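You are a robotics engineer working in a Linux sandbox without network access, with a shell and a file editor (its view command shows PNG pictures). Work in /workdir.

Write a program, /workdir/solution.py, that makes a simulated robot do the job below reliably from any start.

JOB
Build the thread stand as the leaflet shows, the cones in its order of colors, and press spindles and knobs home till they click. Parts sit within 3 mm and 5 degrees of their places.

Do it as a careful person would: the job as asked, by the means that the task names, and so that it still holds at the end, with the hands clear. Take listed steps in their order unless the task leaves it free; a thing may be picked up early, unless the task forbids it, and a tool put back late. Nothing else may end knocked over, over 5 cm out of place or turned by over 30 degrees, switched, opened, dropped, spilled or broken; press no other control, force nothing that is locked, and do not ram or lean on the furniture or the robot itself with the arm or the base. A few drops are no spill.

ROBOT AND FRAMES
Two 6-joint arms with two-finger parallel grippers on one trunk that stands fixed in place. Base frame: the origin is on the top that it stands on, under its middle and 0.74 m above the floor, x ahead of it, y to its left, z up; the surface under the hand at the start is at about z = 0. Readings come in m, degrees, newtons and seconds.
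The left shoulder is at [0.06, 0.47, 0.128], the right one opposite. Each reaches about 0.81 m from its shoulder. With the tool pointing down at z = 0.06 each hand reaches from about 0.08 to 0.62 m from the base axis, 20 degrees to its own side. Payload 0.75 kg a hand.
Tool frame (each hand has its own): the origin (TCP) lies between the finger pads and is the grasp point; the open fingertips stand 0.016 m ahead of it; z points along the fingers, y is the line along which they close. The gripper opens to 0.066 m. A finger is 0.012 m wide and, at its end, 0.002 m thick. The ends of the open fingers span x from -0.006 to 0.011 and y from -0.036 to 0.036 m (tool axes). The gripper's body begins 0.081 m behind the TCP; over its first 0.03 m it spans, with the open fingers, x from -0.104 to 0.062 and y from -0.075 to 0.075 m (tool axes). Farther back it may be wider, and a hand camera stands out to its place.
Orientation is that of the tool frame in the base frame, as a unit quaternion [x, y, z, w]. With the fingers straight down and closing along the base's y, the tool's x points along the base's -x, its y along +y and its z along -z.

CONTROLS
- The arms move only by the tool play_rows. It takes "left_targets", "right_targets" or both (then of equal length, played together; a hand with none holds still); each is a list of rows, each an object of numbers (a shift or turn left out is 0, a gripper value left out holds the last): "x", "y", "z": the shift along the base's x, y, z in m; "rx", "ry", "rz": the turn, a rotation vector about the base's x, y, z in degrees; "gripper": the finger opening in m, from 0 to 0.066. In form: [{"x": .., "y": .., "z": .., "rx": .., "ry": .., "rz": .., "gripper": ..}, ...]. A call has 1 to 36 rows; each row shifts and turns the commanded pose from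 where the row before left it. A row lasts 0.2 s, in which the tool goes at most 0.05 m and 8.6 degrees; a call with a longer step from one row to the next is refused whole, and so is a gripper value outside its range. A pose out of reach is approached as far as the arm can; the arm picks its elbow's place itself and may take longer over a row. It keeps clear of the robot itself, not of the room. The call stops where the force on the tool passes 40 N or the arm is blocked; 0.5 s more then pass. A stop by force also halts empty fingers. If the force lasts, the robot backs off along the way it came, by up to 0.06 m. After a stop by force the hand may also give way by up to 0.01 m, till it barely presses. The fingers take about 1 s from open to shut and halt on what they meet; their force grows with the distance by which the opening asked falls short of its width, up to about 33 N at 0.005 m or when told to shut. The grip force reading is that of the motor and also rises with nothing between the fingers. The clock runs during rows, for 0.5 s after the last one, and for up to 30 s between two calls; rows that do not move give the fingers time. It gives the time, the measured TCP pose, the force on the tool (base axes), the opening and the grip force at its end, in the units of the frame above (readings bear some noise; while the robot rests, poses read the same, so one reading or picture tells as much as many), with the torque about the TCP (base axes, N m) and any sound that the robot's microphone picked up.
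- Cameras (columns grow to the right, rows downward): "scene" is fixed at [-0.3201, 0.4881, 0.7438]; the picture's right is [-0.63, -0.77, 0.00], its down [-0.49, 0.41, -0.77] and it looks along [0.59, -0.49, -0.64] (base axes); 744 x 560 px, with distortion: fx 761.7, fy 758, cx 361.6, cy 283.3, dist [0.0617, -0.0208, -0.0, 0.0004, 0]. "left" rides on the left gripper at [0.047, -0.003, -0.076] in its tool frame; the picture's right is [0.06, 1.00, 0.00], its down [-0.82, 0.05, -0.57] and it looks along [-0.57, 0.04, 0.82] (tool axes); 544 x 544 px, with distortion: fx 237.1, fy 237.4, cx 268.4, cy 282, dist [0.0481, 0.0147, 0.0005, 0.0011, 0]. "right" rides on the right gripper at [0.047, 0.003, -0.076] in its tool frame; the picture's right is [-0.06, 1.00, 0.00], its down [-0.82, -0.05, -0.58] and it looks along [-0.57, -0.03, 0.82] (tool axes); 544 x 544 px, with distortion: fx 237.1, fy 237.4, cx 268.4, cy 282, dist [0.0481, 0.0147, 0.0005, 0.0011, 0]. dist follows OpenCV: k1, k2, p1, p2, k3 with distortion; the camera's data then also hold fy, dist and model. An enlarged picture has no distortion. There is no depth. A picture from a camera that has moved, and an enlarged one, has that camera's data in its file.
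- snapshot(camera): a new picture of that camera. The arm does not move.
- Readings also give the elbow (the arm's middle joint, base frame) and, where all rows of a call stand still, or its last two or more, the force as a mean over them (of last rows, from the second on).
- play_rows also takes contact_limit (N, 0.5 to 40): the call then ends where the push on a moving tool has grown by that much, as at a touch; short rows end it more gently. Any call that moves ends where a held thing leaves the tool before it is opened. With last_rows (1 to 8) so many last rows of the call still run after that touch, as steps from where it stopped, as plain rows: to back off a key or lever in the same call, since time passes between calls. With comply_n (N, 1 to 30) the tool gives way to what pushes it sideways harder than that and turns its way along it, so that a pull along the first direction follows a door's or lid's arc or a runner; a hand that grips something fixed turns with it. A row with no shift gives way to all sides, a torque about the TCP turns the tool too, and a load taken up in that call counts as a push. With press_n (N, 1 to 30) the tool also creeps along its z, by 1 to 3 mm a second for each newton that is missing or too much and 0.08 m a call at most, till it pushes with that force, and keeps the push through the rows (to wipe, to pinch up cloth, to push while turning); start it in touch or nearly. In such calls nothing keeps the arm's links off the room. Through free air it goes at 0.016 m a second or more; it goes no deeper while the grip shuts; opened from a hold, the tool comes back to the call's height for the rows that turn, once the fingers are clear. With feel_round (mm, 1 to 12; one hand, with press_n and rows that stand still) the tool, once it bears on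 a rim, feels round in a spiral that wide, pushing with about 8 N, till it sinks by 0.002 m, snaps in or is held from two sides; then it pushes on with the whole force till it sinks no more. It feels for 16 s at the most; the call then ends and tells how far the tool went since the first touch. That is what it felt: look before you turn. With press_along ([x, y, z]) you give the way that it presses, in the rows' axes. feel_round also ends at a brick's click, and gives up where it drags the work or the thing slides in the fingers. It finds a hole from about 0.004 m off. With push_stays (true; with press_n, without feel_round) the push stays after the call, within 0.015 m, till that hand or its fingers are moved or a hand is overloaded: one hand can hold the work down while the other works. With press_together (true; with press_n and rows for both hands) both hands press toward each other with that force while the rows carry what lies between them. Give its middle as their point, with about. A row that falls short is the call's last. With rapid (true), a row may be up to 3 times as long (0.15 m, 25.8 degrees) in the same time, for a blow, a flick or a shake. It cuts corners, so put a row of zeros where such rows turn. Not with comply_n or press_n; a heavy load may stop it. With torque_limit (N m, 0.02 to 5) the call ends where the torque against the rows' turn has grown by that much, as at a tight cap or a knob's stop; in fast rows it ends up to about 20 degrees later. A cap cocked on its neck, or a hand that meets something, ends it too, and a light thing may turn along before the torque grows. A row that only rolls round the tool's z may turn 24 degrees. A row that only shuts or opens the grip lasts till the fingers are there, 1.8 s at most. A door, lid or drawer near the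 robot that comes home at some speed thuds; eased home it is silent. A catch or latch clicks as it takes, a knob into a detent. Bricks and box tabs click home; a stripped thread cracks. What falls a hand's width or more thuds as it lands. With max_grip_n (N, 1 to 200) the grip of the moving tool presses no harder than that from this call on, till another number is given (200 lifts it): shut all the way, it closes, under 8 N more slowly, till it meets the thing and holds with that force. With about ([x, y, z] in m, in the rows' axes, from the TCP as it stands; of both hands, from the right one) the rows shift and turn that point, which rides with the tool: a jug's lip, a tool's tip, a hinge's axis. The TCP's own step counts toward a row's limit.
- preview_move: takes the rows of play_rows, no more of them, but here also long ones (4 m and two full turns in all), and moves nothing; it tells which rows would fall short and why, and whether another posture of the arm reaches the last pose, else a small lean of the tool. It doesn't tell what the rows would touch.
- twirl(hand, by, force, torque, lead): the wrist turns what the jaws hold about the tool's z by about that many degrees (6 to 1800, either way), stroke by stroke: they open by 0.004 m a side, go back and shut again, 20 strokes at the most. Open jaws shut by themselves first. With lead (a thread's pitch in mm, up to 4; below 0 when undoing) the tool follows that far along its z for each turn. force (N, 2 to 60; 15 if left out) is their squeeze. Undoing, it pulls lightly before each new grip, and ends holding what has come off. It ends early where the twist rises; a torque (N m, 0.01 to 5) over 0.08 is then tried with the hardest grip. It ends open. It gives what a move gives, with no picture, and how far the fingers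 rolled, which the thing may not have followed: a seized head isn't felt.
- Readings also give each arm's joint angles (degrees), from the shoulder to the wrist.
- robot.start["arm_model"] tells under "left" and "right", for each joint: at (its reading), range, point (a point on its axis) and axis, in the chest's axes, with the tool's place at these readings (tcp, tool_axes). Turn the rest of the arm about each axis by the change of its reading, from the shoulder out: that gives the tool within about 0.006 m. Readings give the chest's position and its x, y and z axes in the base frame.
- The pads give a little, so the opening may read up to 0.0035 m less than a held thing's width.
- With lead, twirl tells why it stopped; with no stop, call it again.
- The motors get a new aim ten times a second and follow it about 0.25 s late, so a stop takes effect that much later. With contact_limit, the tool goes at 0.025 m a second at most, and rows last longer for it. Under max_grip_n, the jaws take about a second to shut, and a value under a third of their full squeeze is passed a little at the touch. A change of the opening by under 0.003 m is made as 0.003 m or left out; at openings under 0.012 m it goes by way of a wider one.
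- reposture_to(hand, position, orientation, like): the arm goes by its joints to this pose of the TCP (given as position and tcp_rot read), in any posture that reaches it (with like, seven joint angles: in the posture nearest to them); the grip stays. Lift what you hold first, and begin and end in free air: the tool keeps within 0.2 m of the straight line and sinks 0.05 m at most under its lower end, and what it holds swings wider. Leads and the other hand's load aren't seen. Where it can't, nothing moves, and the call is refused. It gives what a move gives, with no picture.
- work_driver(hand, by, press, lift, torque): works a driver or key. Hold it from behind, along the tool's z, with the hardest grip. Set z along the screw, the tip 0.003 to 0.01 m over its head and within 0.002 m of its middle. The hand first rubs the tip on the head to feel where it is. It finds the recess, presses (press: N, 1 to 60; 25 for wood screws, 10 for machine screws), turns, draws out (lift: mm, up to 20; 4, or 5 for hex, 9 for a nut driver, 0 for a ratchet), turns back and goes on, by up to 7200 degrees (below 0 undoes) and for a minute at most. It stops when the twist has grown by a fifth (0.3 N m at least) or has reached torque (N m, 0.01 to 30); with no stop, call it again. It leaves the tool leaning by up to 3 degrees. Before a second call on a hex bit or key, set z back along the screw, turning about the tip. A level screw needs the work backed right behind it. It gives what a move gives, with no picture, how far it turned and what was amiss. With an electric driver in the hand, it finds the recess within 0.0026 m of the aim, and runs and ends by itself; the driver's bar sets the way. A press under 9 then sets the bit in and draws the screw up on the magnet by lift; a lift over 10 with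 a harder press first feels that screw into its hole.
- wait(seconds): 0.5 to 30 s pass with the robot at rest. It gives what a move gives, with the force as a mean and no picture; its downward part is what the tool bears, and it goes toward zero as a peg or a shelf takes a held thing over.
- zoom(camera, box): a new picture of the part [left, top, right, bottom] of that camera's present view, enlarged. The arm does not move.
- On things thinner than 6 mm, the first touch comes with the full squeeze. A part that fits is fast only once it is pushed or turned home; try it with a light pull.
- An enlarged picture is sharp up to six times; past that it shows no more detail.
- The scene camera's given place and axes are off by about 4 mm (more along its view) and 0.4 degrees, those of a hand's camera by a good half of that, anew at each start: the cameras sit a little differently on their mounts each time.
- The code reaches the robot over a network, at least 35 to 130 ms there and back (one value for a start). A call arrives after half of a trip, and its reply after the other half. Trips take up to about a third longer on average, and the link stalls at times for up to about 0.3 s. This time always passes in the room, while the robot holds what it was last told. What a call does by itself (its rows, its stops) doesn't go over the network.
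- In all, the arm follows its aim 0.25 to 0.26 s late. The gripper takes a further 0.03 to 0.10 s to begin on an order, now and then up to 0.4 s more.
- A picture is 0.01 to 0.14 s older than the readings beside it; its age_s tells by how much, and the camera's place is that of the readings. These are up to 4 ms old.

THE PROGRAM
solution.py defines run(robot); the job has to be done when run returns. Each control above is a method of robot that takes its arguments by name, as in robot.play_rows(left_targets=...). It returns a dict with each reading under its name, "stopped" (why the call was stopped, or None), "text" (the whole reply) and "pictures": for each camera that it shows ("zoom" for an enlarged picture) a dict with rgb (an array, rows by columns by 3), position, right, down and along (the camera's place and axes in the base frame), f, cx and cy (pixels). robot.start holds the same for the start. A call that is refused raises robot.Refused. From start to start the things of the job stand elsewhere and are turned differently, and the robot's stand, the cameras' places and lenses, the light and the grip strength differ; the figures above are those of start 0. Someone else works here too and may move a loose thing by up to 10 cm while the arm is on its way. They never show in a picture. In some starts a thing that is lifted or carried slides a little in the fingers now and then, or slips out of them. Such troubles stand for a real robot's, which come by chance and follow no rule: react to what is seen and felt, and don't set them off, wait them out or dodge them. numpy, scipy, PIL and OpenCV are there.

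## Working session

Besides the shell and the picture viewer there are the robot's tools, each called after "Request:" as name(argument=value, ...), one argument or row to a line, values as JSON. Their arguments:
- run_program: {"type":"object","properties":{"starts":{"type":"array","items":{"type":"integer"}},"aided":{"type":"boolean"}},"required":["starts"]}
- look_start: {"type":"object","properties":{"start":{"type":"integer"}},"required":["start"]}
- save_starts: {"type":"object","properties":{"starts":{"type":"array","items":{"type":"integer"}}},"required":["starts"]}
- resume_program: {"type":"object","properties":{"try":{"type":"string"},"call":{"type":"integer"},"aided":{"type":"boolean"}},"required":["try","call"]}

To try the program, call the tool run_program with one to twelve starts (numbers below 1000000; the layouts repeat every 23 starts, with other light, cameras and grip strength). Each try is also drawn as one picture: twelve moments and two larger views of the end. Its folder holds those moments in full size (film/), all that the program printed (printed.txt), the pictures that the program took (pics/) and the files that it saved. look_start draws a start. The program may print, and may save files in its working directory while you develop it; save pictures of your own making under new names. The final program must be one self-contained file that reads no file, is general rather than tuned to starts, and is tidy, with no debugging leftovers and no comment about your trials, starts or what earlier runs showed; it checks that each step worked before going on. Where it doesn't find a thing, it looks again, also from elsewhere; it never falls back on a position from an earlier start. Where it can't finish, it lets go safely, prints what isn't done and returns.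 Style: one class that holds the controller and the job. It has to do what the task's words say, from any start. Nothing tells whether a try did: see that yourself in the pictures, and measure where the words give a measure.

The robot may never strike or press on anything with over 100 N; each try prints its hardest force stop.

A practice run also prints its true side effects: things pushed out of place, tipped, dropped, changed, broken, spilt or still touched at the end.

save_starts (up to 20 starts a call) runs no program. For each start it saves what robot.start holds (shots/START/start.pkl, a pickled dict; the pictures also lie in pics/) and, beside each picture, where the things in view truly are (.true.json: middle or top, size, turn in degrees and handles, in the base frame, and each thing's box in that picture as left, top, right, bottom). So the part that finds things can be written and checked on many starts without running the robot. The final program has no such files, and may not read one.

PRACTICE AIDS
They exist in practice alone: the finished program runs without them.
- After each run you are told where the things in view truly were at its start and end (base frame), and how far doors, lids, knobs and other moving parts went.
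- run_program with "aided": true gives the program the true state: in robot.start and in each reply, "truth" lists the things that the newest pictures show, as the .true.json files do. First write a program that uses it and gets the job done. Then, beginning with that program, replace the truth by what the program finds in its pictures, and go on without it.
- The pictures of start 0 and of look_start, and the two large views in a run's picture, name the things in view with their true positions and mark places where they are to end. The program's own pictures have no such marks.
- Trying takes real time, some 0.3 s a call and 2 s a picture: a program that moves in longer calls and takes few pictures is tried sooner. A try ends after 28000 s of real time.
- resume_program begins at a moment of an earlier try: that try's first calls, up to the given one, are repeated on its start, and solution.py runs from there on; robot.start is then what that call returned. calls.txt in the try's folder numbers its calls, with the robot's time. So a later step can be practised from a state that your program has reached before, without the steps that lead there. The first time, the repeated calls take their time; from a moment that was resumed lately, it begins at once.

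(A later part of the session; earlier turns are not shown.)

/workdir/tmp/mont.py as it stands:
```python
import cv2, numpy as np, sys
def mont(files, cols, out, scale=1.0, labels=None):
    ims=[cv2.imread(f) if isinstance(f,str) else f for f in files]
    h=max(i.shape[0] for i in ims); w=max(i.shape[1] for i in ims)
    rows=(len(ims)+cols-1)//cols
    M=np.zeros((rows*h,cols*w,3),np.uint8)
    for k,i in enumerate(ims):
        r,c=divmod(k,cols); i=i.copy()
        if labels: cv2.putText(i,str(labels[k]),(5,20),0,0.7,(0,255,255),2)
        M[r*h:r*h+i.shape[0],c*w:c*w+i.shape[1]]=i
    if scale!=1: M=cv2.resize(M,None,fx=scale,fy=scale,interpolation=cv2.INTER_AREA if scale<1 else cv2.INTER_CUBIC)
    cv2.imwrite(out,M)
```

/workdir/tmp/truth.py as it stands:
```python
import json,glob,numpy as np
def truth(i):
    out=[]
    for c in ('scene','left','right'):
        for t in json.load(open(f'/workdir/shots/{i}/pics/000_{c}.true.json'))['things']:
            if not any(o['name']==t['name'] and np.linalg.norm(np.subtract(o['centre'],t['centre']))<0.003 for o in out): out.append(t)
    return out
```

```bash
cd /workdir && cat src/00_head.py src/70_plan.py
```

```text
"""Builds the thread stand: spindles, felt pads, cones, guide posts, guide bar and knobs."""
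from collections import Counter
from itertools import permutations, product
from types import SimpleNamespace as Record

import cv2
import numpy as np
from scipy.optimize import least_squares
from scipy.spatial import cKDTree
from scipy.spatial.transform import Rotation

HANDS = ("left", "right")
SIDE = {"left": 1.0, "right": -1.0}
RODS = ("spindle", "post")
UP = np.array([0.0, 0.0, 1.0])

# The arms: link lengths (m); each joint's limits, half friction band, jitter per move (rad), sag (rad/m) and stiffness (N m/rad).
UPPER_ARM, UPPER_BEND, FOREARM, HAND = 0.30585, 0.19595, 0.3, 0.1997
JOINT_LOW = np.radians([-170, -98, 24, -170, 12, -170])
JOINT_HIGH = np.radians([170, 67, 168, 170, 121, 170])
FRICTION = np.radians([0.32, 0.54, 0.4, 0.17, 0.13, 0.32])
JITTER = np.radians([0.15, 0.15, 0.15, 0.11, 0.11, 0.13])
SAG = np.radians([0, 2.05, 1.63, 2.3, 0.8, 0])
STIFFNESS = np.array([43, 265, 227, 10.4, 37, 10.4])
OPEN = 0.066
TIP = np.array([0.002, 0.0, 0.016])
SIGHT = np.array([-0.6, 0.0, 0.8])
CRUISE, HOVER = 0.09, 0.02

# A finger's cross sections, as z, span in x and span in y outward from its pad (tool frame, m).
FINGER = ((0.018, (-0.006, 0.010), (-0.001, 0.004)), (-0.03, (-0.02, 0.0175), (0.002, 0.03)),
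          (-0.05, (-0.03, 0.022), (0.004, 0.03)), (-0.072, (-0.022, 0.022), (0.004, 0.03)))

# The stand's base, in its own axes: x along the holes from "1" to "4", y away from the number strip.
BASE_TOP = 0.021
HOLE_X = np.array([-0.148, -0.093, -0.031, 0.031, 0.093, 0.148])
HOLE_RADIUS = 0.0062
EYELET_X = HOLE_X[1:5]

# The rack that the rods come in, the rest under the bar and the leaflet (m).
RACK_TOP, RACK_FLOOR, REST_TOP = 0.0245, 0.005, 0.012
RACK_HOLES = [(x, y) for y in (-0.0225, 0.0225) for x in (-0.045, 0.0, 0.045)]
LEAFLET_SLOPE = np.radians(60)
DRAWN_CONES = np.array([(-0.025, 0.046, 0), (-0.0055, 0.043, 0), (0.0135, 0.040, 0), (0.033, 0.037, 0)])

# Colours, as spans of hue, saturation and brightness, with the table taken as white.
GAMMA = 2.1
CONE_COLOURS = ("red", "yellow", "green", "blue")
COLOURS = {
    "red": ((-18, 9), (0.5, 1), (0.15, 9)), "yellow": ((38, 62), (0.55, 1), (0.3, 9)),
    "green": ((100, 165), (0.4, 1), (0.12, 9)), "blue": ((205, 248), (0.45, 1), (0.15, 9)),
    "orange": ((10, 29), (0.6, 1), (0.4, 9)), "wood": ((22, 44), (0.22, 0.58), (0.7, 9)),
    "dark": ((-40, 320), (0, 0.3), (0, 0.66)), "pale": ((-40, 320), (0, 0.24), (1.2, 9)),
    "table": ((-40, 320), (0, 0.15), (0.72, 1.2)),
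}

# The turned parts, in mm from the foot up: outline (z, r), bore radius and rims (z, r, 1 if brighter outside).
TURNED = {
    "spindle": Record(outline=((0, 4.5), (2.5, 6), (93.5, 6), (96, 4.5)), bore=-1,
                      rims=((2.5, 6, 0), (93.5, 6, 0), (96, 4.5, 0))),
    "post": Record(outline=((0, 4.5), (2.5, 6), (150, 6), (150.01, 4), (168, 4), (171, 2.4)), bore=-1,
                   rims=((2.5, 6, 0), (150, 6, -1), (171, 2.4, -1))),
    "pad": Record(outline=((0, 24), (9, 24), (10, 23)), bore=6.8,
                  rims=((0, 24, 1), (9, 24, 0), (10, 7.8, 0), (9, 6.8, 0))),
    "cone": Record(outline=((0, 22), (4, 22), (8, 20.7), (58, 17), (63, 10), (70, 10)), bore=6.75,
                   rims=((0, 12.7, 0), (0, 22, -1), (8, 20.7, 1), (58, 17, 0), (63, 10, -1), (70, 10, 0), (70, 6.75, 1))),
    "knob": Record(outline=((0, 9), (16.8, 9), (20, 6)), bore=-1,
                   rims=((0, 4.3, 1), (0.3, 9, 0), (16.8, 9, 0), (20, 6, 0))),
}

# Each part taken roughly as a roller: the height of its middle, half its length and its radius (m).
ROLLER = {"spindle": (0.048, 0.048, 0.006), "post": (0.0855, 0.0855, 0.006), "pad": (0.005, 0.005, 0.024),
          "cone": (0.034, 0.026, 0.019), "knob": (0.01, 0.01, 0.009), "bar": (0.0045, 0.16, 0.011)}

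# Everything on the table, as name, kind and colour.
THINGS = [("base", "base", "pale"), ("leaflet", "leaflet", None), ("rack", "rack", "wood"), ("bar", "bar", "dark"), ("rest", "rest", None),
          *((f"{colour} cone", "cone", colour) for colour in CONE_COLOURS),
          *((f"{kind} {k + 1}", kind, colour) for kind, colour, n in (("pad", "dark", 4), ("knob", "orange", 2), ("spindle", None, 4), ("post", None, 2))
            for k in range(n))]

# How each kind is held: its width, the openings to come with and to close to, how deep in the fingers, at what heights and leans (degrees).
GRIP = {
    "spindle": Record(width=0.012, gape=0.024, pinch=0, depth=0.008, heights=(0.08, 0.092, 0.065, 0.05), leans=(0, -4, 10, -10, 20, 30, 40, 52, 90)),
    "post": Record(width=0.012, gape=0.024, pinch=0, depth=0.008, heights=(0.135, 0.12, 0.105, 0.09, 0.075, 0.06), leans=(0, 10, -10, 20, 30, 38, 46, 54, 90)),
    "pad": Record(width=0.048, gape=0.064, pinch=0.0445, depth=0.003, heights=(0.005,), leans=(0, 10, -10, 20, 40, 90)),
    "cone": Record(width=0.036, gape=0.056, pinch=0, depth=0.008, heights=(0.048, 0.034), leans=(0, 10, -10, 20, 30, 45, 55, 70, 95, 135)),
    "knob": Record(width=0.018, gape=0.034, pinch=0, depth=0.008, heights=(0.011,), leans=(0, 10, -10, 20, 30, 40, 48, 90, 135)),
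    "bar": Record(width=0.022, gape=0.04, pinch=0, depth=0.006, heights=(0.0045,), leans=(0, 10, 20, 28, 35)),
}

# Where each kind goes: its foot's height over the base's top, how far it slides on or in, and how far short of home a catch stops it.
SEAT = {
    "spindle": Record(z=-0.015, slide=0.015, catch=0.0015), "post": Record(z=-0.015, slide=0.015, catch=0.0),
    "pad": Record(z=0.0, slide=0.081, catch=0.0), "cone": Record(z=0.01, slide=0.071, catch=0.0),
    "bar": Record(z=0.135, slide=0.021, catch=0.0), "knob": Record(z=0.144, slide=0.012, catch=0.0013),
}

# Places (x, y, lean) from which the hands look over the table, each on its own side.
OUTLOOKS = ((0.08, 0.21, 0), (0.25, 0.08, 0), (0.28, 0.31, 0), (0.43, 0.31, 8), (0.39, 0.1, 12))

    # ---- Planning grips

    def strain(self, hand, T):
        """How awkward a tool frame is for the arm; infinite out of reach."""
        q = self.solve(hand, T)
        if q is None or q[2] < np.radians(34):
            return np.inf
        q = np.degrees(q)
        return (max(58 - q[2], q[2] - 145, 0) / 13) ** 2 + (q[3] / 70) ** 2 + (q[5] / 150) ** 2 + (max(35 - q[4], q[4] - 108, 0) / 12) ** 2

    def reluctance(self, T):
        """What trouble adds to a tool frame's cost: something by chance, and much where the hand has failed before."""
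        failures = sum(np.linalg.norm((T - other)[:3, 3]) < 0.03 and np.abs(T - other).max() < 0.25 for other in self.shunned)
        return self.luck.random() * self.unrest + 12 * failures

    @staticmethod
    def backing(kind, hold):
        """How far the tool must go back along its fingers for them to be clear of the thing."""
        balls = carry_balls(hold, BALLS[kind])
        return next((d for d in np.arange(0.015, 0.14, 0.005) if gap_to_boxes(hand_boxes(0), frame((0, 0, -d)), balls) > 0.008), 0.14)

    def stance(self, hand, frames, way, opening, name, floor=0.0, least=0.002):
        """The cost and frame of the best of the tool frames for handling a thing; way(T) gives the other frames that the tool must pass."""
        balls, boxes = self.scenery([name], floor), hand_boxes(opening)
        best = np.inf, None
        for strain, T in sorted(((self.strain(hand, T) + self.reluctance(T), T) for T in frames), key=lambda pair: pair[0]):
            if strain >= best[0]:
                break
            passed = [T, *way(T)]
            strain = (strain + max(self.strain(hand, P) for P in passed)) / 2
            gap = 0.02
            for P in passed if strain < best[0] else ():
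                gap = min(gap, self.gap(hand, self.solve(hand, P), balls, boxes, floor=floor))
                if gap < least:
                    break
            cost = strain + ((0.02 - gap) / 0.009) ** 2 + max(0.002 - gap, 0) / 0.0003
            if gap >= least and cost < best[0]:
                best = cost, T
        return best

    @staticmethod
    def turnings(kind):
        return [frame(R=turn_z(a)) for a in np.radians(np.arange(0, 360, {"bar": 180, "spindle": 6}.get(kind, 12)))]

    @staticmethod
    def from_above(frames, opening, floor, roll=0.1):
        """Those of the tool frames whose fingers point down and close about level, raised as far as the fingertips need."""
        frames = [T for T in frames if abs(T[2, 1]) < roll and T[2, 2] < -0.55]
        lifts = [max(0, floor + 0.001 - undersides(hand_boxes(opening), T).min()) for T in frames]
        return [shifted(T, lift * UP) for T, lift in zip(frames, lifts) if lift < 0.006]

    def way_out(self, name, pose):
        """The shifts that free a part: first along the table if something lies over it, then up."""
        load = carry_balls(pose, BALLS[self.things[name].kind])
        balls = self.scenery([name], bottom(load))

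        def gap(shift):
            return gap_to_balls(load + np.r_[shift, 0], balls)

        need = min(gap(np.zeros(3)), 0.002) - 0.002
        for far, a in [(0, 0), *product(np.arange(0.02, 0.08, 0.01), np.radians(np.arange(0, 360, 30)))]:
            slide = far * turn_z(a)[:, 0]
            if (all(gap(slide + z * UP) > (0.005 if far else need) for z in np.arange(0.005, 0.1, 0.005))
                    and all(gap(share * slide) > need for share in (0.25, 0.5, 0.75, 1))):
                return [slide] * bool(far) + [slide + next((z for z in (0.04, 0.06, 0.08) if gap(slide + z * UP) > 0.002), 0.1) * UP]
        return [0.04 * UP]

    def grasps(self, name, pose, tight=False):
        """The ways to take a part that lies at the pose, the cheapest first; tight ones may brush against what is next to it."""
        kind, found = self.things[name].kind, []
        grip, floor = GRIP[kind], max(0.0, bottom(carry_balls(pose, BALLS[kind])) - 0.005 * (kind == "bar"))
        gape, out = grip.width + 0.007 if tight else grip.gape, self.way_out(name, pose)
        heights = grip.heights if pose[2, 2] > 0.7 else sorted(grip.heights, key=lambda height: abs(height - ROLLER[kind][0]))
        for hand, way_up, lean in product(HANDS, self.alike(kind, pose), np.radians(grip.leans)):
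            R, seats = tool_axes(0, lean), lean < 1
            for height in heights:
                G = frame(height * UP - R @ (TIP - grip.depth * UP), R)
                frames = self.from_above([way_up @ Z @ G for Z in self.turnings(kind)], gape, floor, 0.45 if tight or kind == "bar" else 0.1)
                blind = unit(carry(inverse(G @ self.arm[hand].mount), -HOVER * UP))[2] < 0.705
                if not frames or (seats and blind) or gap_to_boxes([b[-4:] for b in hand_boxes(gape)], G, BALLS[kind]) < 0.005:
                    continue
                back = self.backing(kind, inverse(G))

                def way(T):
                    far = max(back, (CRUISE - T[2, 3]) / -T[2, 2] + 0.02)
                    return [T @ frame((0, 0, -d)) for d in np.linspace(far, 0, 4, endpoint=False)] + [shifted(T, shift) for shift in out]

                cost, T = self.stance(hand, frames, way, gape, name, floor, -0.004 if tight else 0.002)
                if T is not None:
                    awkward = min(lean / (0.3 if kind == "pad" else 0.45), 2.5) ** 2 + (height != heights[0])
                    found.append(Record(hand=hand, name=name, pose=way_up, tool=T, hold=inverse(T) @ way_up, watch=way(T)[0],
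                                        back=back, gape=gape, out=out, seats=seats, stop=None, cost=cost + awkward))
                    if cost < 2:
                        break
        return sorted(found, key=lambda grasp: grasp.cost)

    def seat(self, kind, hole):
        """Where a part belongs."""
        return self.pose("base") @ frame((0 if kind == "bar" else HOLE_X[hole], 0, SEAT[kind].z))

    def aside(self, hand, kind, hold, T):
        """The shift that takes a part, held so over its seat, out of the camera's line of sight to the mouth."""
        if kind == "bar":
            return -0.028 * np.sign(T[0, 1]) * T[:3, 1]
        ahead, eye = unit(np.cross(T[:3, 1], UP)), T[:3, :3] @ (self.arm[hand].mount - hold)[:3, 3]
        radius = max(r for _, r in TURNED[kind].outline) / 1000
        return max(radius + 0.008 + HOVER * (eye @ ahead) / (eye[2] + HOVER), 0) * ahead

    def seating(self, hand, name, hold, hole):
        """The best way to seat a part that is held so; a ring may be let go a little early, a rod may hover aside to show its hole."""
        kind = self.things[name].kind
        seat, back, best = self.seat(kind, hole), self.backing(kind, hold), Record(cost=np.inf)
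        mouth, screen = carry(self.pose("base"), ring_edge((HOLE_X[hole], 0, 0), 0.008, 6)[:, :3]), self.screen(name, "base")
        for drop, sidestep in product((0, 0.008, 0.016, 0.024) if kind in ("pad", "cone") else [0], (0, 0.04, -0.04) if kind in RODS else [0]):
            rise, extra = SEAT[kind].slide + HOVER - drop, drop / 0.008 + abs(sidestep) / 0.04

            def way(T):
                return [shifted(T, rise * UP + self.aside(hand, kind, hold, T) + sidestep * T[:3, 1]), shifted(T, rise / 2 * UP),
                        T @ frame((0, 0, -back / 2)), T @ frame((0, 0, -back))]

            if extra < best.cost and hold[2, 2] < -0.45:
                frames = [shifted(seat @ Z @ inverse(hold), drop * UP) for Z in self.turnings(kind)]
                frames = [T for T in frames if kind not in RODS or not blocked((way(T)[0] @ self.arm[hand].mount)[:3, 3], mouth, screen).any()]
                cost, T = self.stance(hand, frames, way, GRIP[kind].width + 0.012, name, BASE_TOP)
                if cost + extra < best.cost:
                    best = Record(cost=cost + extra, tool=T, hover=way(T)[0], drop=drop)
        return best

    def setting(self, hand, name, hold, pose):
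        """The best way to set a part that is held so down on the table at the pose."""
        kind = self.things[name].kind
        back, opening = self.backing(kind, hold), GRIP[kind].width + 0.012

        def way(T):
            return [shifted(T, CRUISE * UP), shifted(T, CRUISE / 2 * UP), T @ frame((0, 0, -back))]

        frames = self.from_above([pose @ Z @ inverse(hold) for Z in self.turnings(kind)], opening, 0, 0.2)
        roomy = frames and gap_to_balls(carry_balls(pose, BALLS[kind]), self.scenery([name])) > 0.012
        cost, T = self.stance(hand, frames if roomy else [], way, opening, name)
        return Record(cost=cost + 6 * (kind in RODS and pose[2, 2] > 0.7), tool=T, pose=pose)

    def direct(self, grasps, hole):
        """The cheapest of the grasps with which a part can be seated at once, or None."""
        best = None
        for grasp in grasps:
            if grasp.seats and (best is None or grasp.cost < best.total):
                total = grasp.cost + self.seating(grasp.hand, grasp.name, grasp.hold, hole).cost
                if total < (best.total if best else np.inf):
                    best = Record(**vars(grasp), total=total)
        return best

    def free_spots(self, name, hands):
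        """Bare places on the table, the roomiest and nearest to those hands first."""
        spots = np.array([(x, y, 0.02) for x in np.arange(0.05, 0.46, 0.01) for y in np.arange(-0.36, 0.361, 0.01)])
        balls = self.scenery([name])
        room = np.array([(np.linalg.norm(balls[:, :3] - spot, axis=1) - balls[:, 3]).min() for spot in spots]) - GRIP[self.things[name].kind].width / 2
        far = np.max([np.abs(np.linalg.norm(spots - self.arm[hand].shoulder, axis=1) - 0.38) for hand in hands], 0)
        cost = np.where(room > 0.015, (np.maximum(far - 0.1, 0) / 0.05) ** 2 + (np.maximum(0.06 - room, 0) / 0.02) ** 2, np.inf)
        for _ in range(6):
            if np.isfinite(cost.min()):
                spot = spots[cost.argmin()]
                cost[np.linalg.norm(spots - spot, axis=1) < 0.05] = np.inf
                yield spot * (1, 1, 0)

    def stops(self, name, hands, lying):
        """Poses in which a part can rest at bare places: upright, and also lying if that is asked for."""
        kind = self.things[name].kind
        turns = [turn_z(np.pi / 2)]
        if lying and kind != "pad":
            tilt = {"bar": 0, "cone": np.radians(95.3)}.get(kind, np.pi / 2)
            turns += [turn_z(a) @ turn_y(tilt) for a in np.radians(np.arange(0, 360, 60))]
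        return [resting_pose(kind, spot, R) for spot in self.free_spots(name, hands) for R in turns]

    def plan(self, name, hole):
        """How to take a part: for its seat, or for a stop on the table from where it can be taken better."""
        thing, pose = self.things[name], self.pose(name)
        grasps = self.grasps(name, pose) or (self.grasps(name, pose, tight=True) if thing.stray or self.unrest else [])
        best = self.direct(grasps, hole)
        if grasps and (best is None or (best.total > grasps[0].cost + 4 and (thing.stray or thing.kind in ("pad", "cone", "knob")))):
            hands = {grasps[0].hand, HANDS[bool(self.seat("pad", hole)[1, 3] < 0)]}
            for stop in self.stops(name, hands, lying=pose[2, 2] < 0.7 or thing.kind in (*RODS, "bar")):
                settings = [(grasp, self.setting(grasp.hand, name, grasp.hold, stop)) for grasp in grasps[:6]]
                grasp, setting = min(settings, key=lambda pair: pair[0].cost + pair[1].cost)
                total = grasp.cost + setting.cost + 3
                if total < (best.total if best else np.inf):
                    then = self.direct(self.grasps(name, stop), hole)
                    total += then.total if then else 40 + 10 * self.luck.random() - 10 * stop[2, 2]
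                    if total < (best.total if best else np.inf):
                        best = Record(**{**vars(grasp), "stop": stop}, total=total)
        return best
```

```bash
cd /workdir && cat src/50_class.py
```

```text
class ThreadStand:
    """The controller of both arms and the job."""

    def __init__(self, robot):
        self.robot, self.state = robot, robot.start
        self.lens = robot.start["pictures"]
        self.arm = {hand: self.new_arm(hand) for hand in HANDS}
        self.things = {name: Record(kind=kind, colour=colour, on=None, local=None, lost=True, stray=False, hole=None, home=False) for name, kind, colour in THINGS}
        self.order = None
        self.fixtures = np.concatenate([TRUNK, *(carry_balls(frame(arm.shoulder * (1, 1, 0)), FOOT) for arm in self.arm.values())])
        for hand in HANDS:
            self.rebase(hand)
        self.clicks, self.offers, self.searches = 0, 0, Counter()
        self.luck, self.unrest, self.shunned = np.random.default_rng(0), 0.0, []

    # ---- Arms

    def new_arm(self, hand):
        picture = self.lens[hand]
        arm = Record(shoulder=np.add(self.state["arm_model"][hand]["point"][1], self.state["chest position"]).round(3),
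                     zero=np.zeros(6), calibration=np.zeros(12))
        arm.told_mount = arm.mount = inverse(self.reading(hand)) @ self.camera_frame(picture)
        return arm

    @staticmethod
    def camera_frame(picture):
        u, _, vt = np.linalg.svd(np.stack([picture["right"], picture["down"], picture["along"]], 1))
        return frame(picture["position"], u @ vt)

    def reading(self, hand):
        return frame(self.state[hand + "_position"], Rotation.from_quat(self.state[hand + "_tcp_rot"]).as_matrix())

    def joints(self, hand):
        """The true joint angles: those read, plus each joint's calibrated zero."""
        arm = self.arm[hand]
        return arm_angles(arm.shoulder, self.reading(hand)) + arm.zero

    def tool(self, hand, q=None):
        return arm_points(self.arm[hand].shoulder, self.joints(hand) if q is None else q)[2]

    def solve(self, hand, T):
        """Joint angles for a tool frame, or None beyond the arm's reach."""
        q = arm_angles(self.arm[hand].shoulder, T)
        return q if (q > JOINT_LOW).all() and (q < JOINT_HIGH).all() else None

    def play(self, hand, rows, **options):
        try:
            self.state = self.robot.play_rows(**{hand + "_targets": rows}, **options)
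        except self.robot.Refused as refusal:
            raise RuntimeError(f"a move was refused ({refusal})")
        self.clicks += any(line.startswith("heard") and ("snap" in line or "click" in line) for line in self.state["text"].splitlines())
        if self.state["stopped"]:
            self.rebase(hand)
        return self.state["stopped"]

    def drive(self, hand, path, rest=0, opening=None, push=None, touching=False, **options):
        """Takes up the joints' slack and runs through joint angles, one row each, aiming ahead by friction and sag.

        push is a (point, force) that the hand is to exert at the end."""
        arm = self.arm[hand]
        start = anchor = self.joints(hand)
        way, rows = np.zeros(6), []
        taut = start + np.clip(path[0] - start, *np.radians([-0.06, 0.06]))
        for q in path if push else [taut, taut, *path]:
            moving = np.abs(q - anchor) > np.radians(0.05)
            way, anchor = np.where(moving, np.sign(q - anchor), way), np.where(moving, q, anchor)
            aim = q + way * FRICTION + self.sag(hand, q)
            if push:
                aim += joint_torques(arm.shoulder, q, *push) / STIFFNESS
            last, arm.command = arm.command, self.tool(hand, aim - arm.zero)
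            step = np.r_[arm.command[:3, 3] - last[:3, 3], np.degrees(turn_vector(arm.command[:3, :3] @ last[:3, :3].T))]
            n = int(np.ceil(max(np.linalg.norm(step[:3]) / 0.049, np.linalg.norm(step[3:]) / 8.4, 1e-6)))
            rows += [dict(zip(("x", "y", "z", "rx", "ry", "rz"), map(float, step / n)))] * n
        if opening is not None:
            rows[0] = dict(rows[0], gripper=float(opening))
        rows += [{}] * rest
        stopped = None
        while rows and not stopped:
            stopped, rows = self.play(hand, rows[:36], **options), rows[36:]
        if stopped and not (push or touching or "left the tool" in stopped):
            raise RuntimeError(f"the {hand} hand met something ({stopped})")
        q = self.joints(hand)
        ahead = aim - q - self.sag(hand, q)
        if not (stopped or push or touching):
            stuck = (len(path) < 3) & (way * (q - start) < np.radians(0.04))
            due = np.where(way == 0, np.clip(ahead, -FRICTION, FRICTION), way * (FRICTION - stuck * np.radians(0.12)))
            gain = np.where(np.abs(due - ahead) > np.radians(0.8), 0.8, arm.doubt)
            arm.command, arm.doubt = self.tool(hand, aim + gain * (due - ahead) - arm.zero), max(0.35, 0.7 * arm.doubt)
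        return stopped

    def rebase(self, hand):
        """Takes the commanded pose to be the one that holds the arm where it is."""
        arm, q = self.arm[hand], self.joints(hand)
        arm.command, arm.doubt = self.tool(hand, q + self.sag(hand, q) - arm.zero), 1.0

    def sag(self, hand, q):
        return SAG * joint_torques(self.arm[hand].shoulder, q, self.tool(hand, q)[:3, 3], UP)

    def glide(self, hand, goal, speed=0.05, **options):
        """Moves the tool along a straight line to a frame."""
        T = self.tool(hand)
        shift, swing = goal[:3, 3] - T[:3, 3], turn_vector(goal[:3, :3] @ T[:3, :3].T)
        n = int(np.ceil(max(np.linalg.norm(shift), 0.25 * np.linalg.norm(swing), 1e-6) / (0.2 * speed)))
        path = [arm_angles(self.arm[hand].shoulder, frame(T[:3, 3] + s * shift, turn(s * swing) @ T[:3, :3])) for s in np.arange(1, n + 1) / n]
        return self.drive(hand, path, **options)

    def steer(self, hand, goal, points, **options):
        """One short step that brings points of the tool to where the goal frame has them, moving only the joints that are worth their jitter."""
        shoulder, q, T, points = self.arm[hand].shoulder, self.joints(hand), self.tool(hand), np.atleast_2d(points)
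        at, shift, swing = carry(T, points), np.diag([1, 1, 0.4]), np.diag([0.04, 0.04, 0.01])
        J = np.array([joint_torques(shoulder, q, p, force) for p in at for force in shift]
                     + [joint_torques(shoulder, q, at[0], np.zeros(3), moment) for moment in swing])
        due = np.r_[((carry(goal, points) - at) @ shift).ravel(), swing @ turn_vector(goal[:3, :3] @ T[:3, :3].T)]
        steps = [np.linalg.lstsq(J * used, due, rcond=None)[0] * used for used in list(product((0, 1), repeat=6))[1:]]
        step = min(steps, key=lambda s: ((J @ s - due) ** 2).sum() + ((J * np.hypot(JITTER * (s != 0), 0.1 * s)) ** 2).sum())
        LOG("    steer", self.miss(hand, goal, points).mean(0) * 1e3, np.degrees(step)) if VERBOSE else 0  # dev
        return self.drive(hand, [q + step], **options)

    def miss(self, hand, goal, points):
        return carry(self.tool(hand), points) - carry(goal, points)

    def settle(self, hand, goal, points, within, tries=10):
        """Nudges the tool till points of it lie where the goal frame has them, judged mainly across the table."""
        for _ in range(tries):
            if np.linalg.norm(self.miss(hand, goal, points) * (1, 1, 0.35), axis=-1).max() < within:
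                break
            self.steer(hand, goal, points)

    def grip(self, hand, opening):
        self.play(hand, [{"gripper": float(opening)}])
        return self.width(hand)

    def pinch(self, hand, opening):
        """Closes on something soft to just that opening, anew if the fingers come to rest elsewhere."""
        for _ in range(5):
            self.grip(hand, opening)
            for _ in range(2):
                self.play(hand, [{}] * 3)
            LOG("  pinch", self.width(hand) * 1e3, self.state[hand + "_finger_force"])  # dev
            if abs(self.width(hand) - opening) < 0.0013:
                break
            self.grip(hand, opening + 0.012)
        return self.width(hand)

    # ---- The map of things

    def pose(self, name):
        """The frame of a thing or of a hand. A thing's own is kept relative to what it is on."""
        if name is None or name in HANDS:
            return np.eye(4) if name is None else self.tool(name)
        return self.pose(self.things[name].on) @ self.things[name].local

    def note(self, name, T, on=None):
        thing = self.things[name]
        thing.on, thing.local, thing.lost = on, inverse(self.pose(on)) @ T, False

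    def lose(self, name):
        """Takes a part to be astray: anywhere near its place on the map, and any way up."""
        thing = self.things[name]
        self.note(name, self.pose(name))
        thing.lost, thing.stray, thing.hole, thing.home = True, True, None, False

    def held(self, hand):
        return next((name for name, thing in self.things.items() if thing.on == hand), None)

    def balls(self, names):
        known = [carry_balls(self.pose(name), BALLS[self.things[name].kind]) for name in names if self.things[name].local is not None]
        return np.concatenate(known + [np.zeros((0, 4))])

    def screen(self, *names):
        """The balls of all that may hide these things."""
        return self.balls(name for name, thing in self.things.items() if name not in names and not thing.lost)

    # ---- Keeping clear

    def scenery(self, without=(), floor=0.0):
        """The balls of all that stands on the table and rises above the floor."""
        balls = np.r_[self.fixtures, self.balls(n for n, thing in self.things.items() if n not in without and thing.on not in HANDS)]
        return balls[balls[:, 2] + balls[:, 3] > floor + 0.003]

    def arm_balls(self, hand):
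        """The balls of an arm and its load, with room to spare."""
        elbow, wrist, T = arm_points(self.arm[hand].shoulder, self.joints(hand))
        return np.concatenate([balls_between(self.arm[hand].shoulder, elbow, 0.06), balls_between(elbow, wrist, 0.06), balls_between(wrist, T[:3, 3], 0.06),
                               [[*carry(T, (0, 0, -0.1)), 0.13]], self.balls(filter(None, [self.held(hand)]))])

    def gap(self, hand, q, balls, boxes, load=None, floor=0.0):
        """The least distance of the arm, its hand and its load from the balls, and of the hand's body from the floor."""
        shoulder = self.arm[hand].shoulder
        elbow, wrist, T = arm_points(shoulder, q)
        far = balls[np.linalg.norm(balls[:, :3] - shoulder, axis=1) > 0.17]
        gaps = [gap_to_boxes(boxes, T, balls), undersides(boxes, T)[-4:].min() - floor,
                gap_to_link(shoulder, elbow, 0.035, far), gap_to_link(elbow, wrist, 0.032, far)]
        if load is not None:
            gaps.append(gap_to_balls(carry_balls(T, load), balls))
        return min(gaps)

    def load(self, hand):
        thing = self.things.get(self.held(hand))
        return thing and carry_balls(thing.local, BALLS[thing.kind])

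    def width(self, hand):
        return min(self.state[hand + "_grip_width"], OPEN)

    def route(self, hand, goal, opening=None, margin=0.02):
        """Joint angles of a clear way to the goal's joint angles, or None."""
        arm, start = self.arm[hand], self.joints(hand)
        balls, load = np.r_[self.scenery(), self.arm_balls(HANDS[hand == "left"])], self.load(hand)
        boxes = hand_boxes(max(self.width(hand), opening or 0))

        def lowest(T):
            return min(undersides(boxes, T).min(), 9 if load is None else bottom(carry_balls(T, load)))

        ends = [(self.tool(hand, q)[:3, 3], self.gap(hand, q, balls, boxes, load), lowest(self.tool(hand, q))) for q in (start, goal)]

        def raised(q, z, inward):
            T = self.tool(hand, q)
            T[:2, 3] += inward * unit((arm.shoulder - T[:3, 3])[:2])
            T[2, 3] = max(T[2, 3], z)
            return np.clip(arm_angles(arm.shoulder, T), JOINT_LOW, JOINT_HIGH)

        def clear(a, b):
            for s in np.random.default_rng(0).permutation(np.linspace(0, 1, int(np.abs(b - a) @ (0.6, 0.6, 0.5, 0.25, 0.25, 0.12) / 0.012) + 2)):
                q = a + s * (b - a)
                T = self.tool(hand, q)
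                need = min([margin] + [gap - 0.002 + 0.1 * np.linalg.norm(T[:3, 3] - end) for end, gap, _ in ends])
                height = min([CRUISE] + [z - 0.004 + 0.7 * np.linalg.norm(T[:2, 3] - end[:2]) for end, _, z in ends])
                if lowest(T) < height or self.gap(hand, q, balls, boxes, load) < need:
                    return False
            return True

        if clear(start, goal):
            return [goal]
        low = min(end[2] for end, _, _ in ends)
        for inward in (0.0, 0.06, -0.06, 0.12):
            for z in np.arange(low + 0.04, 0.43, 0.03):
                a, b = raised(start, z, inward), raised(goal, z, inward)
                if clear(a, b) and clear(start, a) and clear(b, goal):
                    return [a, b, goal]
        rng = np.random.default_rng(1)
        trees = ([[start]], [[goal]])
        for n in range(400):
            mine, theirs = trees[n % 2], trees[1 - n % 2]
            branch = mine[rng.integers(len(mine))]
            T = self.tool(hand, branch[-1] + rng.normal(0, (0, 0, 0, 0.1, 0.1, 0.5)))
            q = self.solve(hand, shifted(T, rng.normal((0, 0, 0.03), 0.05)))
            if q is not None and clear(branch[-1], q):
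                mine.append(branch + [q])
                other = min(theirs, key=lambda b: np.abs(b[-1] - q) @ (0.6, 0.6, 0.5, 0.25, 0.25, 0.12))
                if clear(q, other[-1]):
                    way = mine[-1] + other[::-1]
                    return (way[::-1] if n % 2 else way)[1:]
        return None

    def travel(self, hand, goal, opening=None, rest=1):
        """Goes to a tool frame by a clear way."""
        q = self.solve(hand, goal)
        way = None if q is None else self.route(hand, q, opening)
        if way is None:
            raise RuntimeError(f"no clear way for the {hand} hand")
        speed, path, before = 0.026 if self.held(hand) else 0.04, [], self.joints(hand)
        for after in way:
            frames = [self.tool(hand, before + s * (after - before)) for s in np.linspace(0, 1, 5)]
            rows = sum(max(np.linalg.norm(a[:3, 3] - b[:3, 3]) / speed, np.linalg.norm(turn_vector(a[:3, :3] @ b[:3, :3].T)) / 0.125)
                       for a, b in zip(frames, frames[1:]))
            if rows > 0.02:
                n = int(np.ceil(rows)) + 2
                shares = np.cumsum(np.minimum(np.minimum(np.arange(n), np.arange(n)[::-1]) + 1, 3))
                path += [before + s * (after - before) for s in shares / shares[-1]]
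                before = after
        stopped = self.drive(hand, path or [q], rest=rest, opening=opening)
        if stopped or np.linalg.norm(self.tool(hand)[:3, 3] - goal[:3, 3]) > 0.02:
            raise RuntimeError(f"the {hand} hand did not get there ({stopped})")

    def park(self, hand):
        goal = frame((0.26, SIDE[hand] * 0.53, 0.27), tool_axes(SIDE[hand] * 0.2))
        if np.linalg.norm(self.tool(hand)[:3, 3] - goal[:3, 3]) > 0.03:
            self.travel(hand, goal, rest=0)

    # ---- Cameras

    def look(self, camera, points=None, border=0.1):
        """A picture free of distortion, enlarged to the points if any are given."""
        lens = self.lens[camera]
        size = np.array(lens["rgb"].shape[1::-1], float)
        box = np.r_[0, 0, size]
        if points is not None:
            pose = self.camera_frame(lens) if camera == "scene" else self.tool(camera) @ self.arm[camera].mount
            c = carry(inverse(pose), points)
            n = c[:, :2] / np.maximum(c[:, 2:], 0.3 * np.linalg.norm(c, axis=1, keepdims=True))
            r2 = (n ** 2).sum(1, keepdims=True)
            k1, k2 = lens.get("dist", (0, 0))[:2]
            pixels = np.clip(n * (1 + k1 * r2 + k2 * r2 ** 2) * lens["f"] + (lens["cx"], lens["cy"]), 0, size)
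            half = size * np.clip((np.ptp(pixels, axis=0) / size).max() * (1 + 2 * border), 1 / 6, 1) / 2
            middle = np.clip((pixels.min(0) + pixels.max(0)) / 2, half, size - half)
            box = np.clip(np.r_[middle - half, middle + half], 0, np.r_[size, size])
        picture = self.robot.zoom(camera=camera, box=[round(float(b), 1) for b in box])["pictures"]["zoom"]
        return self.make_view(camera, picture)

    def make_view(self, camera, picture):
        view = new_view(picture["rgb"])
        view.camera, view.f, view.centre, view.pose = camera, picture["f"], np.array([picture["cx"], picture["cy"]]), self.camera_frame(picture)
        if camera in HANDS:
            arm = self.arm[camera]
            view.read_joints = arm_angles(arm.shoulder, frame(self.reading(camera)[:3, 3], view.pose[:3, :3] @ arm.told_mount[:3, :3].T))
            view.tool = self.tool(camera, view.read_joints + arm.zero)
            view.pose = view.tool @ arm.mount
            w = self.width(camera) / 2
            for s in (-1, 1):
                corners = [(x, s * (w + y), z) for z, xs, ys in FINGER for x in xs for y in ys]
                outline = np.clip(project(view, carry(view.tool, corners)), -3e4, 3e4).astype(np.int32)
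                cv2.fillConvexPoly(view.free, cv2.convexHull(outline), 0)
        return view

    # ---- Calibration

    def find_base(self):
        """Notes the base's rough pose, from high above or from the scene camera."""
        for hand, x, y, heading in (("left", 0.22, 0.1, 0.0), ("right", 0.22, -0.1, 0.0), ("left", 0.12, 0.12, -0.3),
                                    ("right", 0.3, -0.13, 0.3), ("left", 0.3, 0.16, -0.3), ("right", 0.12, -0.14, 0.3)):
            self.park(HANDS[hand == "left"])
            self.travel(hand, frame((x, y, 0.29), tool_axes(heading)))
            for camera in (hand, "scene"):
                fit = spot_base(self.look(camera))
                if fit:
                    return self.note("base", level_pose((*fit.pose[:2, 3], yaw_of(fit.pose)), BASE_TOP))
        raise RuntimeError("the base was not found")

    def calibration_frames(self, hand):
        """Tool frames that show the base with the wrist set in many ways."""
        shoulder, side = self.arm[hand].shoulder, SIDE[hand]
        for heading, lean, tip, height, aside in ((0, 0, 0, 0.22, 0.04), (75, 0, 0, 0.22, 0.03), (-60, 0, 0, 0.22, 0.05), (0, 0, 0, 0.3, 0.1),
                                                  (-30, 25, 0, 0.22, 0.0), (-70, 35, 0, 0.22, -0.04), (-120, 0, 0, 0.22, 0.05), (-60, 10, 25, 0.22, 0.0),
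                                                  (-60, 10, -25, 0.22, 0.0), (20, -15, 0, 0.22, 0.03), (-90, 15, 0, 0.27, 0.0), (-10, 30, 0, 0.24, 0.08)):
            R = turn_z(side * np.radians(heading)) @ turn(np.radians([tip, 0, 0])) @ tool_axes(0, np.radians(lean))
            sight = R @ unit(np.array([-0.2, 0, 1.0]))
            target = self.pose("base")[:3, 3] + (0, side * aside, 0)
            T = frame(target + sight * (height - BASE_TOP) / sight[2] + 0.03 * R[:, 0] * (-1, -1, 0), R)
            T[0, 3] = np.clip(T[0, 3], 0.08, 0.36)
            for _ in range(8):
                if self.solve(hand, T) is not None:
                    yield T
                    break
                T = shifted(T, 0.015 * unit((shoulder - T[:3, 3]) * (1, 1, 0)))

    def calibrate(self):
        """Finds each joint's zero and each camera's seat from many views of the base."""
        shots = []
        corners = [(x, y, 0) for x in (-0.18, 0.18) for y in (-0.06, 0.05)]
        for hand in HANDS:
            self.park(HANDS[hand == "left"])
            for T in self.calibration_frames(hand):
                try:
                    self.travel(hand, T, rest=2)
                except RuntimeError:
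                    continue
                view = self.look(hand, carry(self.pose("base"), corners))
                fit = spot_base(view)
                if fit:
                    shots.append(Record(hand=hand, q=view.read_joints, base=inverse(view.pose) @ fit.pose,
                                        root=np.linalg.cholesky(np.linalg.inv(fit.cover + np.diag(np.square([2e-4] * 3 + [8e-4] * 3)))).T))
                    misfits = self.fit_arms(shots)
        if shots:
            shots = [shot for shot, misfit in zip(shots, misfits) if misfit < 15]
        if min(sum(s.hand == hand for s in shots) for hand in HANDS) < 4:
            raise RuntimeError("too few views of the base to calibrate the arms")
        self.fit_arms(shots)

    def fit_arms(self, shots):
        """Fits the zeros, the cameras' seats and the base's pose to the shots; tells how badly each shot fits."""
        spread = np.tile([0.015, 0.008, 0.008, 0.025, 0.025, 0.025, 0.0025, 0.0025, 0.0025, 0.004, 0.004, 0.004], 2)
        first = {hand: 12 * k for k, hand in enumerate(HANDS)}

        def mount(x, hand):
            return self.arm[hand].told_mount @ frame(x[first[hand] + 6:][:3], turn(x[first[hand] + 9:][:3]))

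        def misses(x):
            mounts, base, out = {hand: mount(x, hand) for hand in HANDS}, inverse(level_pose(x[24:], BASE_TOP)), [x[:24] / spread]
            for s in shots:
                D = base @ self.tool(s.hand, s.q + x[first[s.hand]:][:6]) @ mounts[s.hand] @ s.base
                out.append(s.root @ np.r_[D[:3, 3], cv2.Rodrigues(D[:3, :3])[0].ravel()])
            return np.concatenate(out)

        base = self.pose("base")
        x = np.r_[self.arm["left"].calibration, self.arm["right"].calibration, base[:2, 3], yaw_of(base)]
        fit = least_squares(misses, x, x_scale=0.01, loss="soft_l1", f_scale=2.5, max_nfev=25)
        self.note("base", level_pose(fit.x[24:], BASE_TOP))
        for hand, arm in self.arm.items():
            arm.calibration = fit.x[first[hand]:][:12]
            arm.zero, arm.mount = arm.calibration[:6], mount(fit.x, hand)
        return np.abs(fit.fun[24:].reshape(-1, 6)).max(1)
```

```bash
cd /workdir && cat tmp/t157.py; cat exp/j4.py; cat exp/dev.py; cat tmp/off.py; ls tries 2>/dev/null | tail -3; ls | head -50
```

```text
exec(open('/workdir/tmp/off.py').read())
s=state_of('071_start157','state_647.pkl') if os.path.exists('/workdir/runs/071_start157/state_647.pkl') else None
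n='pad 4'; T=s.pose(n); print(T[:3,3]*1e3,T[:3,2]); print('out',s.way_out(n,T))
for tight in (False,True): print(tight,[(g.hand,round(g.cost,1),np.round(g.tool[:3,2],2)) for g in s.grasps(n,T,tight)])
GRIP['pad'].leans=(0,10,-10,20,40,55,70,90,110,125)
for tight in (False,True): print(tight,[(g.hand,round(g.cost,1),np.round(g.tool[:3,2],2),round(np.degrees(np.arccos(-g.hold[2,2])))) for g in s.grasps(n,T,tight)])
show([overlay('071_start157',c,[n]) for c in (644,647)]+[run_view('071_start157',646).rgb],3,0.8)
def run(robot):
    s=start_dev(robot,'063_start143',327)
    def job():
        s.build(); s.withdraw()
        if s.open_steps(): raise RuntimeError(str(s.open_steps()[:2]))
    finish_dev(s,job)


import pickle, time, os
np.set_printoptions(precision=2,suppress=True,linewidth=200)
def pack(v):
    d={k:x for k,x in vars(v).items() if k in ('camera','f','centre','pose','tool','read_joints')}
    d['png']=cv2.imencode('.png',v.colours.astype(np.uint8))[1].tobytes(); d['free']=cv2.imencode('.png',v.free)[1].tobytes()
    return d
def save_state(s,name):
    d={k:v for k,v in vars(s).items() if k not in('robot',)}
    d['state']={k:v for k,v in s.state.items() if k!='pictures'}
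    pickle.dump(d,open(name,'wb'))
def load_state(robot,path):
    s=ThreadStand.__new__(ThreadStand); vars(s).update(pickle.load(open(path,'rb'))); s.robot=robot; s.log=[]
    if not hasattr(s,'things'):
        s.things={name: Record(kind=kind, colour=colour, on=None, local=None, lost=True, hole=None, home=False) for name, kind, colour in THINGS}
        s.note('base',s.base); s.order=None; s.clicks=0; s.luck=np.random.default_rng(0); s.unrest=0
    for t in s.things.values():
        if not hasattr(t,'stray'): t.stray=False
    s.fixtures=np.concatenate([TRUNK, *(carry_balls(frame(arm.shoulder * (1, 1, 0)), FOOT) for arm in s.arm.values())])
    if not hasattr(s,'shunned'): s.shunned=[]
    if not hasattr(s,'searches'): s.searches=Counter(); s.offers=0
    return s
def resume(robot,run,name='state.pkl'):
    s=load_state(robot,f'/workdir/runs/{run}/{name}'); s.state=robot.start; s.views=[]
    for h,a in s.arm.items():
        if not hasattr(a,'command'): s.rebase(h)
    return s
def snap(s,cam,points=None,border=0.1):
    v=s.look(cam,points,border); s.views.append(pack(v)); pickle.dump(s.views,open('views.pkl','wb')); return v
def around(p,r,h=0): return [np.add(p,d) for d in ((r,0,0),(-r,0,0),(0,r,0),(0,-r,0),(r,0,h),(-r,0,h),(0,r,h),(0,-r,h))]
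def info(s,h): 
    st=s.state
    return f"t{st['t']:.1f} p{s.tool(h)[:3,3]*1e3} F{np.array(st[h+'_ft_force'])} w{st[h+'_grip_width']*1e3:.1f} g{st[h+'_finger_force']} stop={st['stopped']}"
def gauge(s,c):
    b=carry(s.base,(0,-.006,0)); a=np.arctan2(b[1],b[0])-np.arctan2(c[1],c[0])
    return lambda *p: turn_z(a)@np.array(p,float)
def fitpart(v,kind,T,spread,reaches=(0.004,0.002,0.001,0.0005),**k):
    return fit_pose(v if isinstance(v,list) else [v],lambda eye:turned_edges(kind,eye),T,spread,reaches,**k)
def extra(s):
    return [l for l in s.state['text'].split('\n') if not l.startswith(('left','right','chest','t:'))]
STOP_AT=None
VERBOSE=False
DEV=Record(calls=0,t=0,file=None,views={},notes=[])
def LOG(*a):
    line=f"[{DEV.calls} {DEV.t:.0f}s] "+' '.join(map(str,a))
    if DEV.file: DEV.file.write(line+'\n'); DEV.file.flush()
    elif os.environ.get('V'): print(line)
    if a[0] in('GONE','STOPPED') and not(a[0]=='STOPPED' and 'left the tool' in line): DEV.notes.append(line[:70].replace('TROUBLE the ',''))
def INFO(s,h):
    st=s.state
    return f"F{np.array(st[h+'_ft_force'])} w{st[h+'_grip_width']*1e3:.1f} stop={st['stopped']}"
def CHECKPOINT(s,what):
    if DEV.file and not os.path.exists(f'state_{DEV.calls}.pkl'):
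        LOG('checkpoint',what); save_state(s,f'state_{DEV.calls}.pkl'); pickle.dump(DEV.views,open('meta.pkl','wb'))
class Counted:
    def __init__(s,robot): s.r=robot; s.start=robot.start; s.Refused=robot.Refused
    def __getattr__(s,k):
        def call(**kw):
            DEV.calls+=1
            out=getattr(s.r,k)(**kw); DEV.t=out.get('t',DEV.t)
            for l in out['text'].splitlines():
                if l.startswith('heard') and 'snap' not in l: LOG('HEARD',l)
            if out.get('stopped'): LOG('stopped' if 'in row 1 ' in out['stopped'] and 'left the tool' in out['stopped'] and len(list(kw.values())[0])==1 else 'STOPPED',out['stopped'][:70])
            return out
        return call
def start_dev(robot,run=None,call=0):
    DEV.file=open('log.txt','w'); DEV.calls=call; robot=Counted(robot)
    mv=ThreadStand.make_view
    def make_view(s,camera,picture):
        v=mv(s,camera,picture)
        DEV.views[DEV.calls]=dict({k:x for k,x in vars(v).items() if k in ('camera','f','centre','pose','tool','read_joints')},
            free=cv2.imencode('.png',v.free)[1].tobytes(),things=pickle.dumps(s.things),state={k:x for k,x in s.state.items() if k not in('pictures','truth')})
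        return v
    ThreadStand.make_view=make_view
    if run is None: return ThreadStand(robot)
    return resume(robot,run,f'state_{call}.pkl' if os.path.exists(f'/workdir/runs/{run}/state_{call}.pkl') else 'state.pkl')
def finish_dev(s,job):
    import traceback
    t=time.process_time()
    try: job(); msg='finished'
    except RuntimeError as e: msg='GAVE UP: '+str(e)
    except Exception as e: msg=str(e) if type(e).__name__=='Cut' else traceback.format_exc()[-500:]
    LOG(msg); CHECKPOINT(s,'end'); pickle.dump(DEV.views,open('meta.pkl','wb'))
    print('; '.join(DEV.notes[:10])); print(msg,f'calls {DEV.calls} cpu {time.process_time()-t:.0f}')
import sys,pickle,glob,json,re,os; sys.path.insert(0,'/workdir/tmp')
import numpy as np
exec(''.join(open(f).read() for f in sorted(glob.glob('/workdir/src/[0-8]*.py'))))
exec(open('/workdir/exp/dev.py').read())
from truth import truth
from mont import mont
np.set_printoptions(precision=2,suppress=True,linewidth=200)
def loadpic(path):
    j=json.load(open(path[:-4]+'.json')); j={k:(np.array(v,float) if isinstance(v,list) else v) for k,v in j.items()}
    j['rgb']=cv2.imread(path)[:,:,::-1].copy(); return j
class Fake:
    Refused=Exception
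    def __init__(s,st): s.start=pickle.load(open(f'/workdir/shots/{st%23}/start.pkl','rb'))
def unpack(d):
    rgb=cv2.imdecode(np.frombuffer(d['png'],np.uint8),1)
    v=new_view(rgb); v.rgb=rgb; vars(v).update({k:x for k,x in d.items() if k not in('png','free')})
    v.free&=cv2.imdecode(np.frombuffer(d['free'],np.uint8),0)
    return v
def draw(v,T,edges,im=None,col=(255,0,0)):
    im=v.colours.astype(np.uint8) if im is None else im
    if isinstance(edges,str): edges=model_edges(edges,carry(inverse(T),v.pose[:3,3]))
    for p in project(v,carry(T,edges[:,:3])):
        if np.abs(p).max()<2000: cv2.circle(im,(int(p[0]*16),int(p[1]*16)),12,col,-1,cv2.LINE_AA,4)
    return im
def views_of(run,name='views.pkl'): return [unpack(d) for d in pickle.load(open(f'/workdir/runs/{run}/{name}','rb'))]
def show(ims,cols,scale=1,out='/workdir/tmp/m.png'):
    ims=[cv2.resize(np.ascontiguousarray(i[:,:,::-1] if i.ndim==3 else np.dstack([i]*3)).astype(np.uint8),None,fx=scale,fy=scale,interpolation=cv2.INTER_AREA if scale<1 else cv2.INTER_CUBIC) for i in ims]
    h=max(i.shape[0] for i in ims); w=max(i.shape[1] for i in ims); rows=-(-len(ims)//cols)
    M=np.zeros((rows*h,cols*w,3),np.uint8)
    for k,i in enumerate(ims):
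        cv2.putText(i,str(k),(3,14),0,0.5,(0,255,255),1); M[k//cols*h:k//cols*h+i.shape[0],k%cols*w:k%cols*w+i.shape[1]]=i
    cv2.imwrite(out,M)
def RUN(i): return f"{'026' if i<12 else '027'}_start{i}"
def state_of(run,name='state.pkl'):
    return load_state(None,f'/workdir/runs/{run}/{name}')
def truth_in(s,i):
    tr=truth(i%23); c=[t for t in tr if 'base' in t['name']][0]['centre']
    b=carry(s.pose('base'),(0,-.006,0)); a=np.arctan2(b[1],b[0])-np.arctan2(c[1],c[0])
    out=[]
    for t in tr:
        k={'thread stand base':'base','felt pad':'pad','embroidery cone':'cone','thread guide bar':'bar','guide post':'post','spindle':'spindle','post knob':'knob','parts block':'rack'}.get(t['name'],t['name'])
        p=turn_z(a)@t['centre']; p[2]=t['foot_top_z'][0]
        out.append((k,frame(p,turn_z(np.radians(t['yaw'])+a))))
    return out
def run_view(run,call):
    M=pickle.load(open(f'/workdir/runs/{run}/meta.pkl','rb')); m=M[call]
    files=sorted(glob.glob(f'/workdir/runs/{run}/pics/*_zoom.png'),key=lambda f:int(os.path.basename(f).split('_')[0]))
    files=files[-len(M):]
    rgb=cv2.imread(files[list(M).index(call)])[:,:,::-1].copy()
    v=new_view(rgb); v.rgb=rgb; vars(v).update({k:x for k,x in m.items() if k not in('free','things')})
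    v.free&=cv2.imdecode(np.frombuffer(m['free'],np.uint8),0); v.things=pickle.loads(m['things'])
    return v
def state_at(run,call):
    v=run_view(run,call); f=sorted(glob.glob(f'/workdir/runs/{run}/state_*.pkl'),key=lambda f:int(f.split('_')[-1][:-4]))[-1]
    s=load_state(None,f); s.things=v.things; s.state=v.state
    return s,v
def overlay(run,call,names=None):
    s,v=state_at(run,call); im=v.rgb.copy()
    for n,t in s.things.items():
        if t.local is not None and n!='rest' and (names is None or n in names):
            T=s.pose(n); e=model_edges(t.kind,carry(inverse(T),v.pose[:3,3])); e=e[in_sight(v,carry(T,e[:,:3]),s.screen(n))]
            if len(e): draw(v,T,e,im)
    return im
__pycache__
build.sh
exp
pics
runs
shots
solution.py
src
start0
tmp
```

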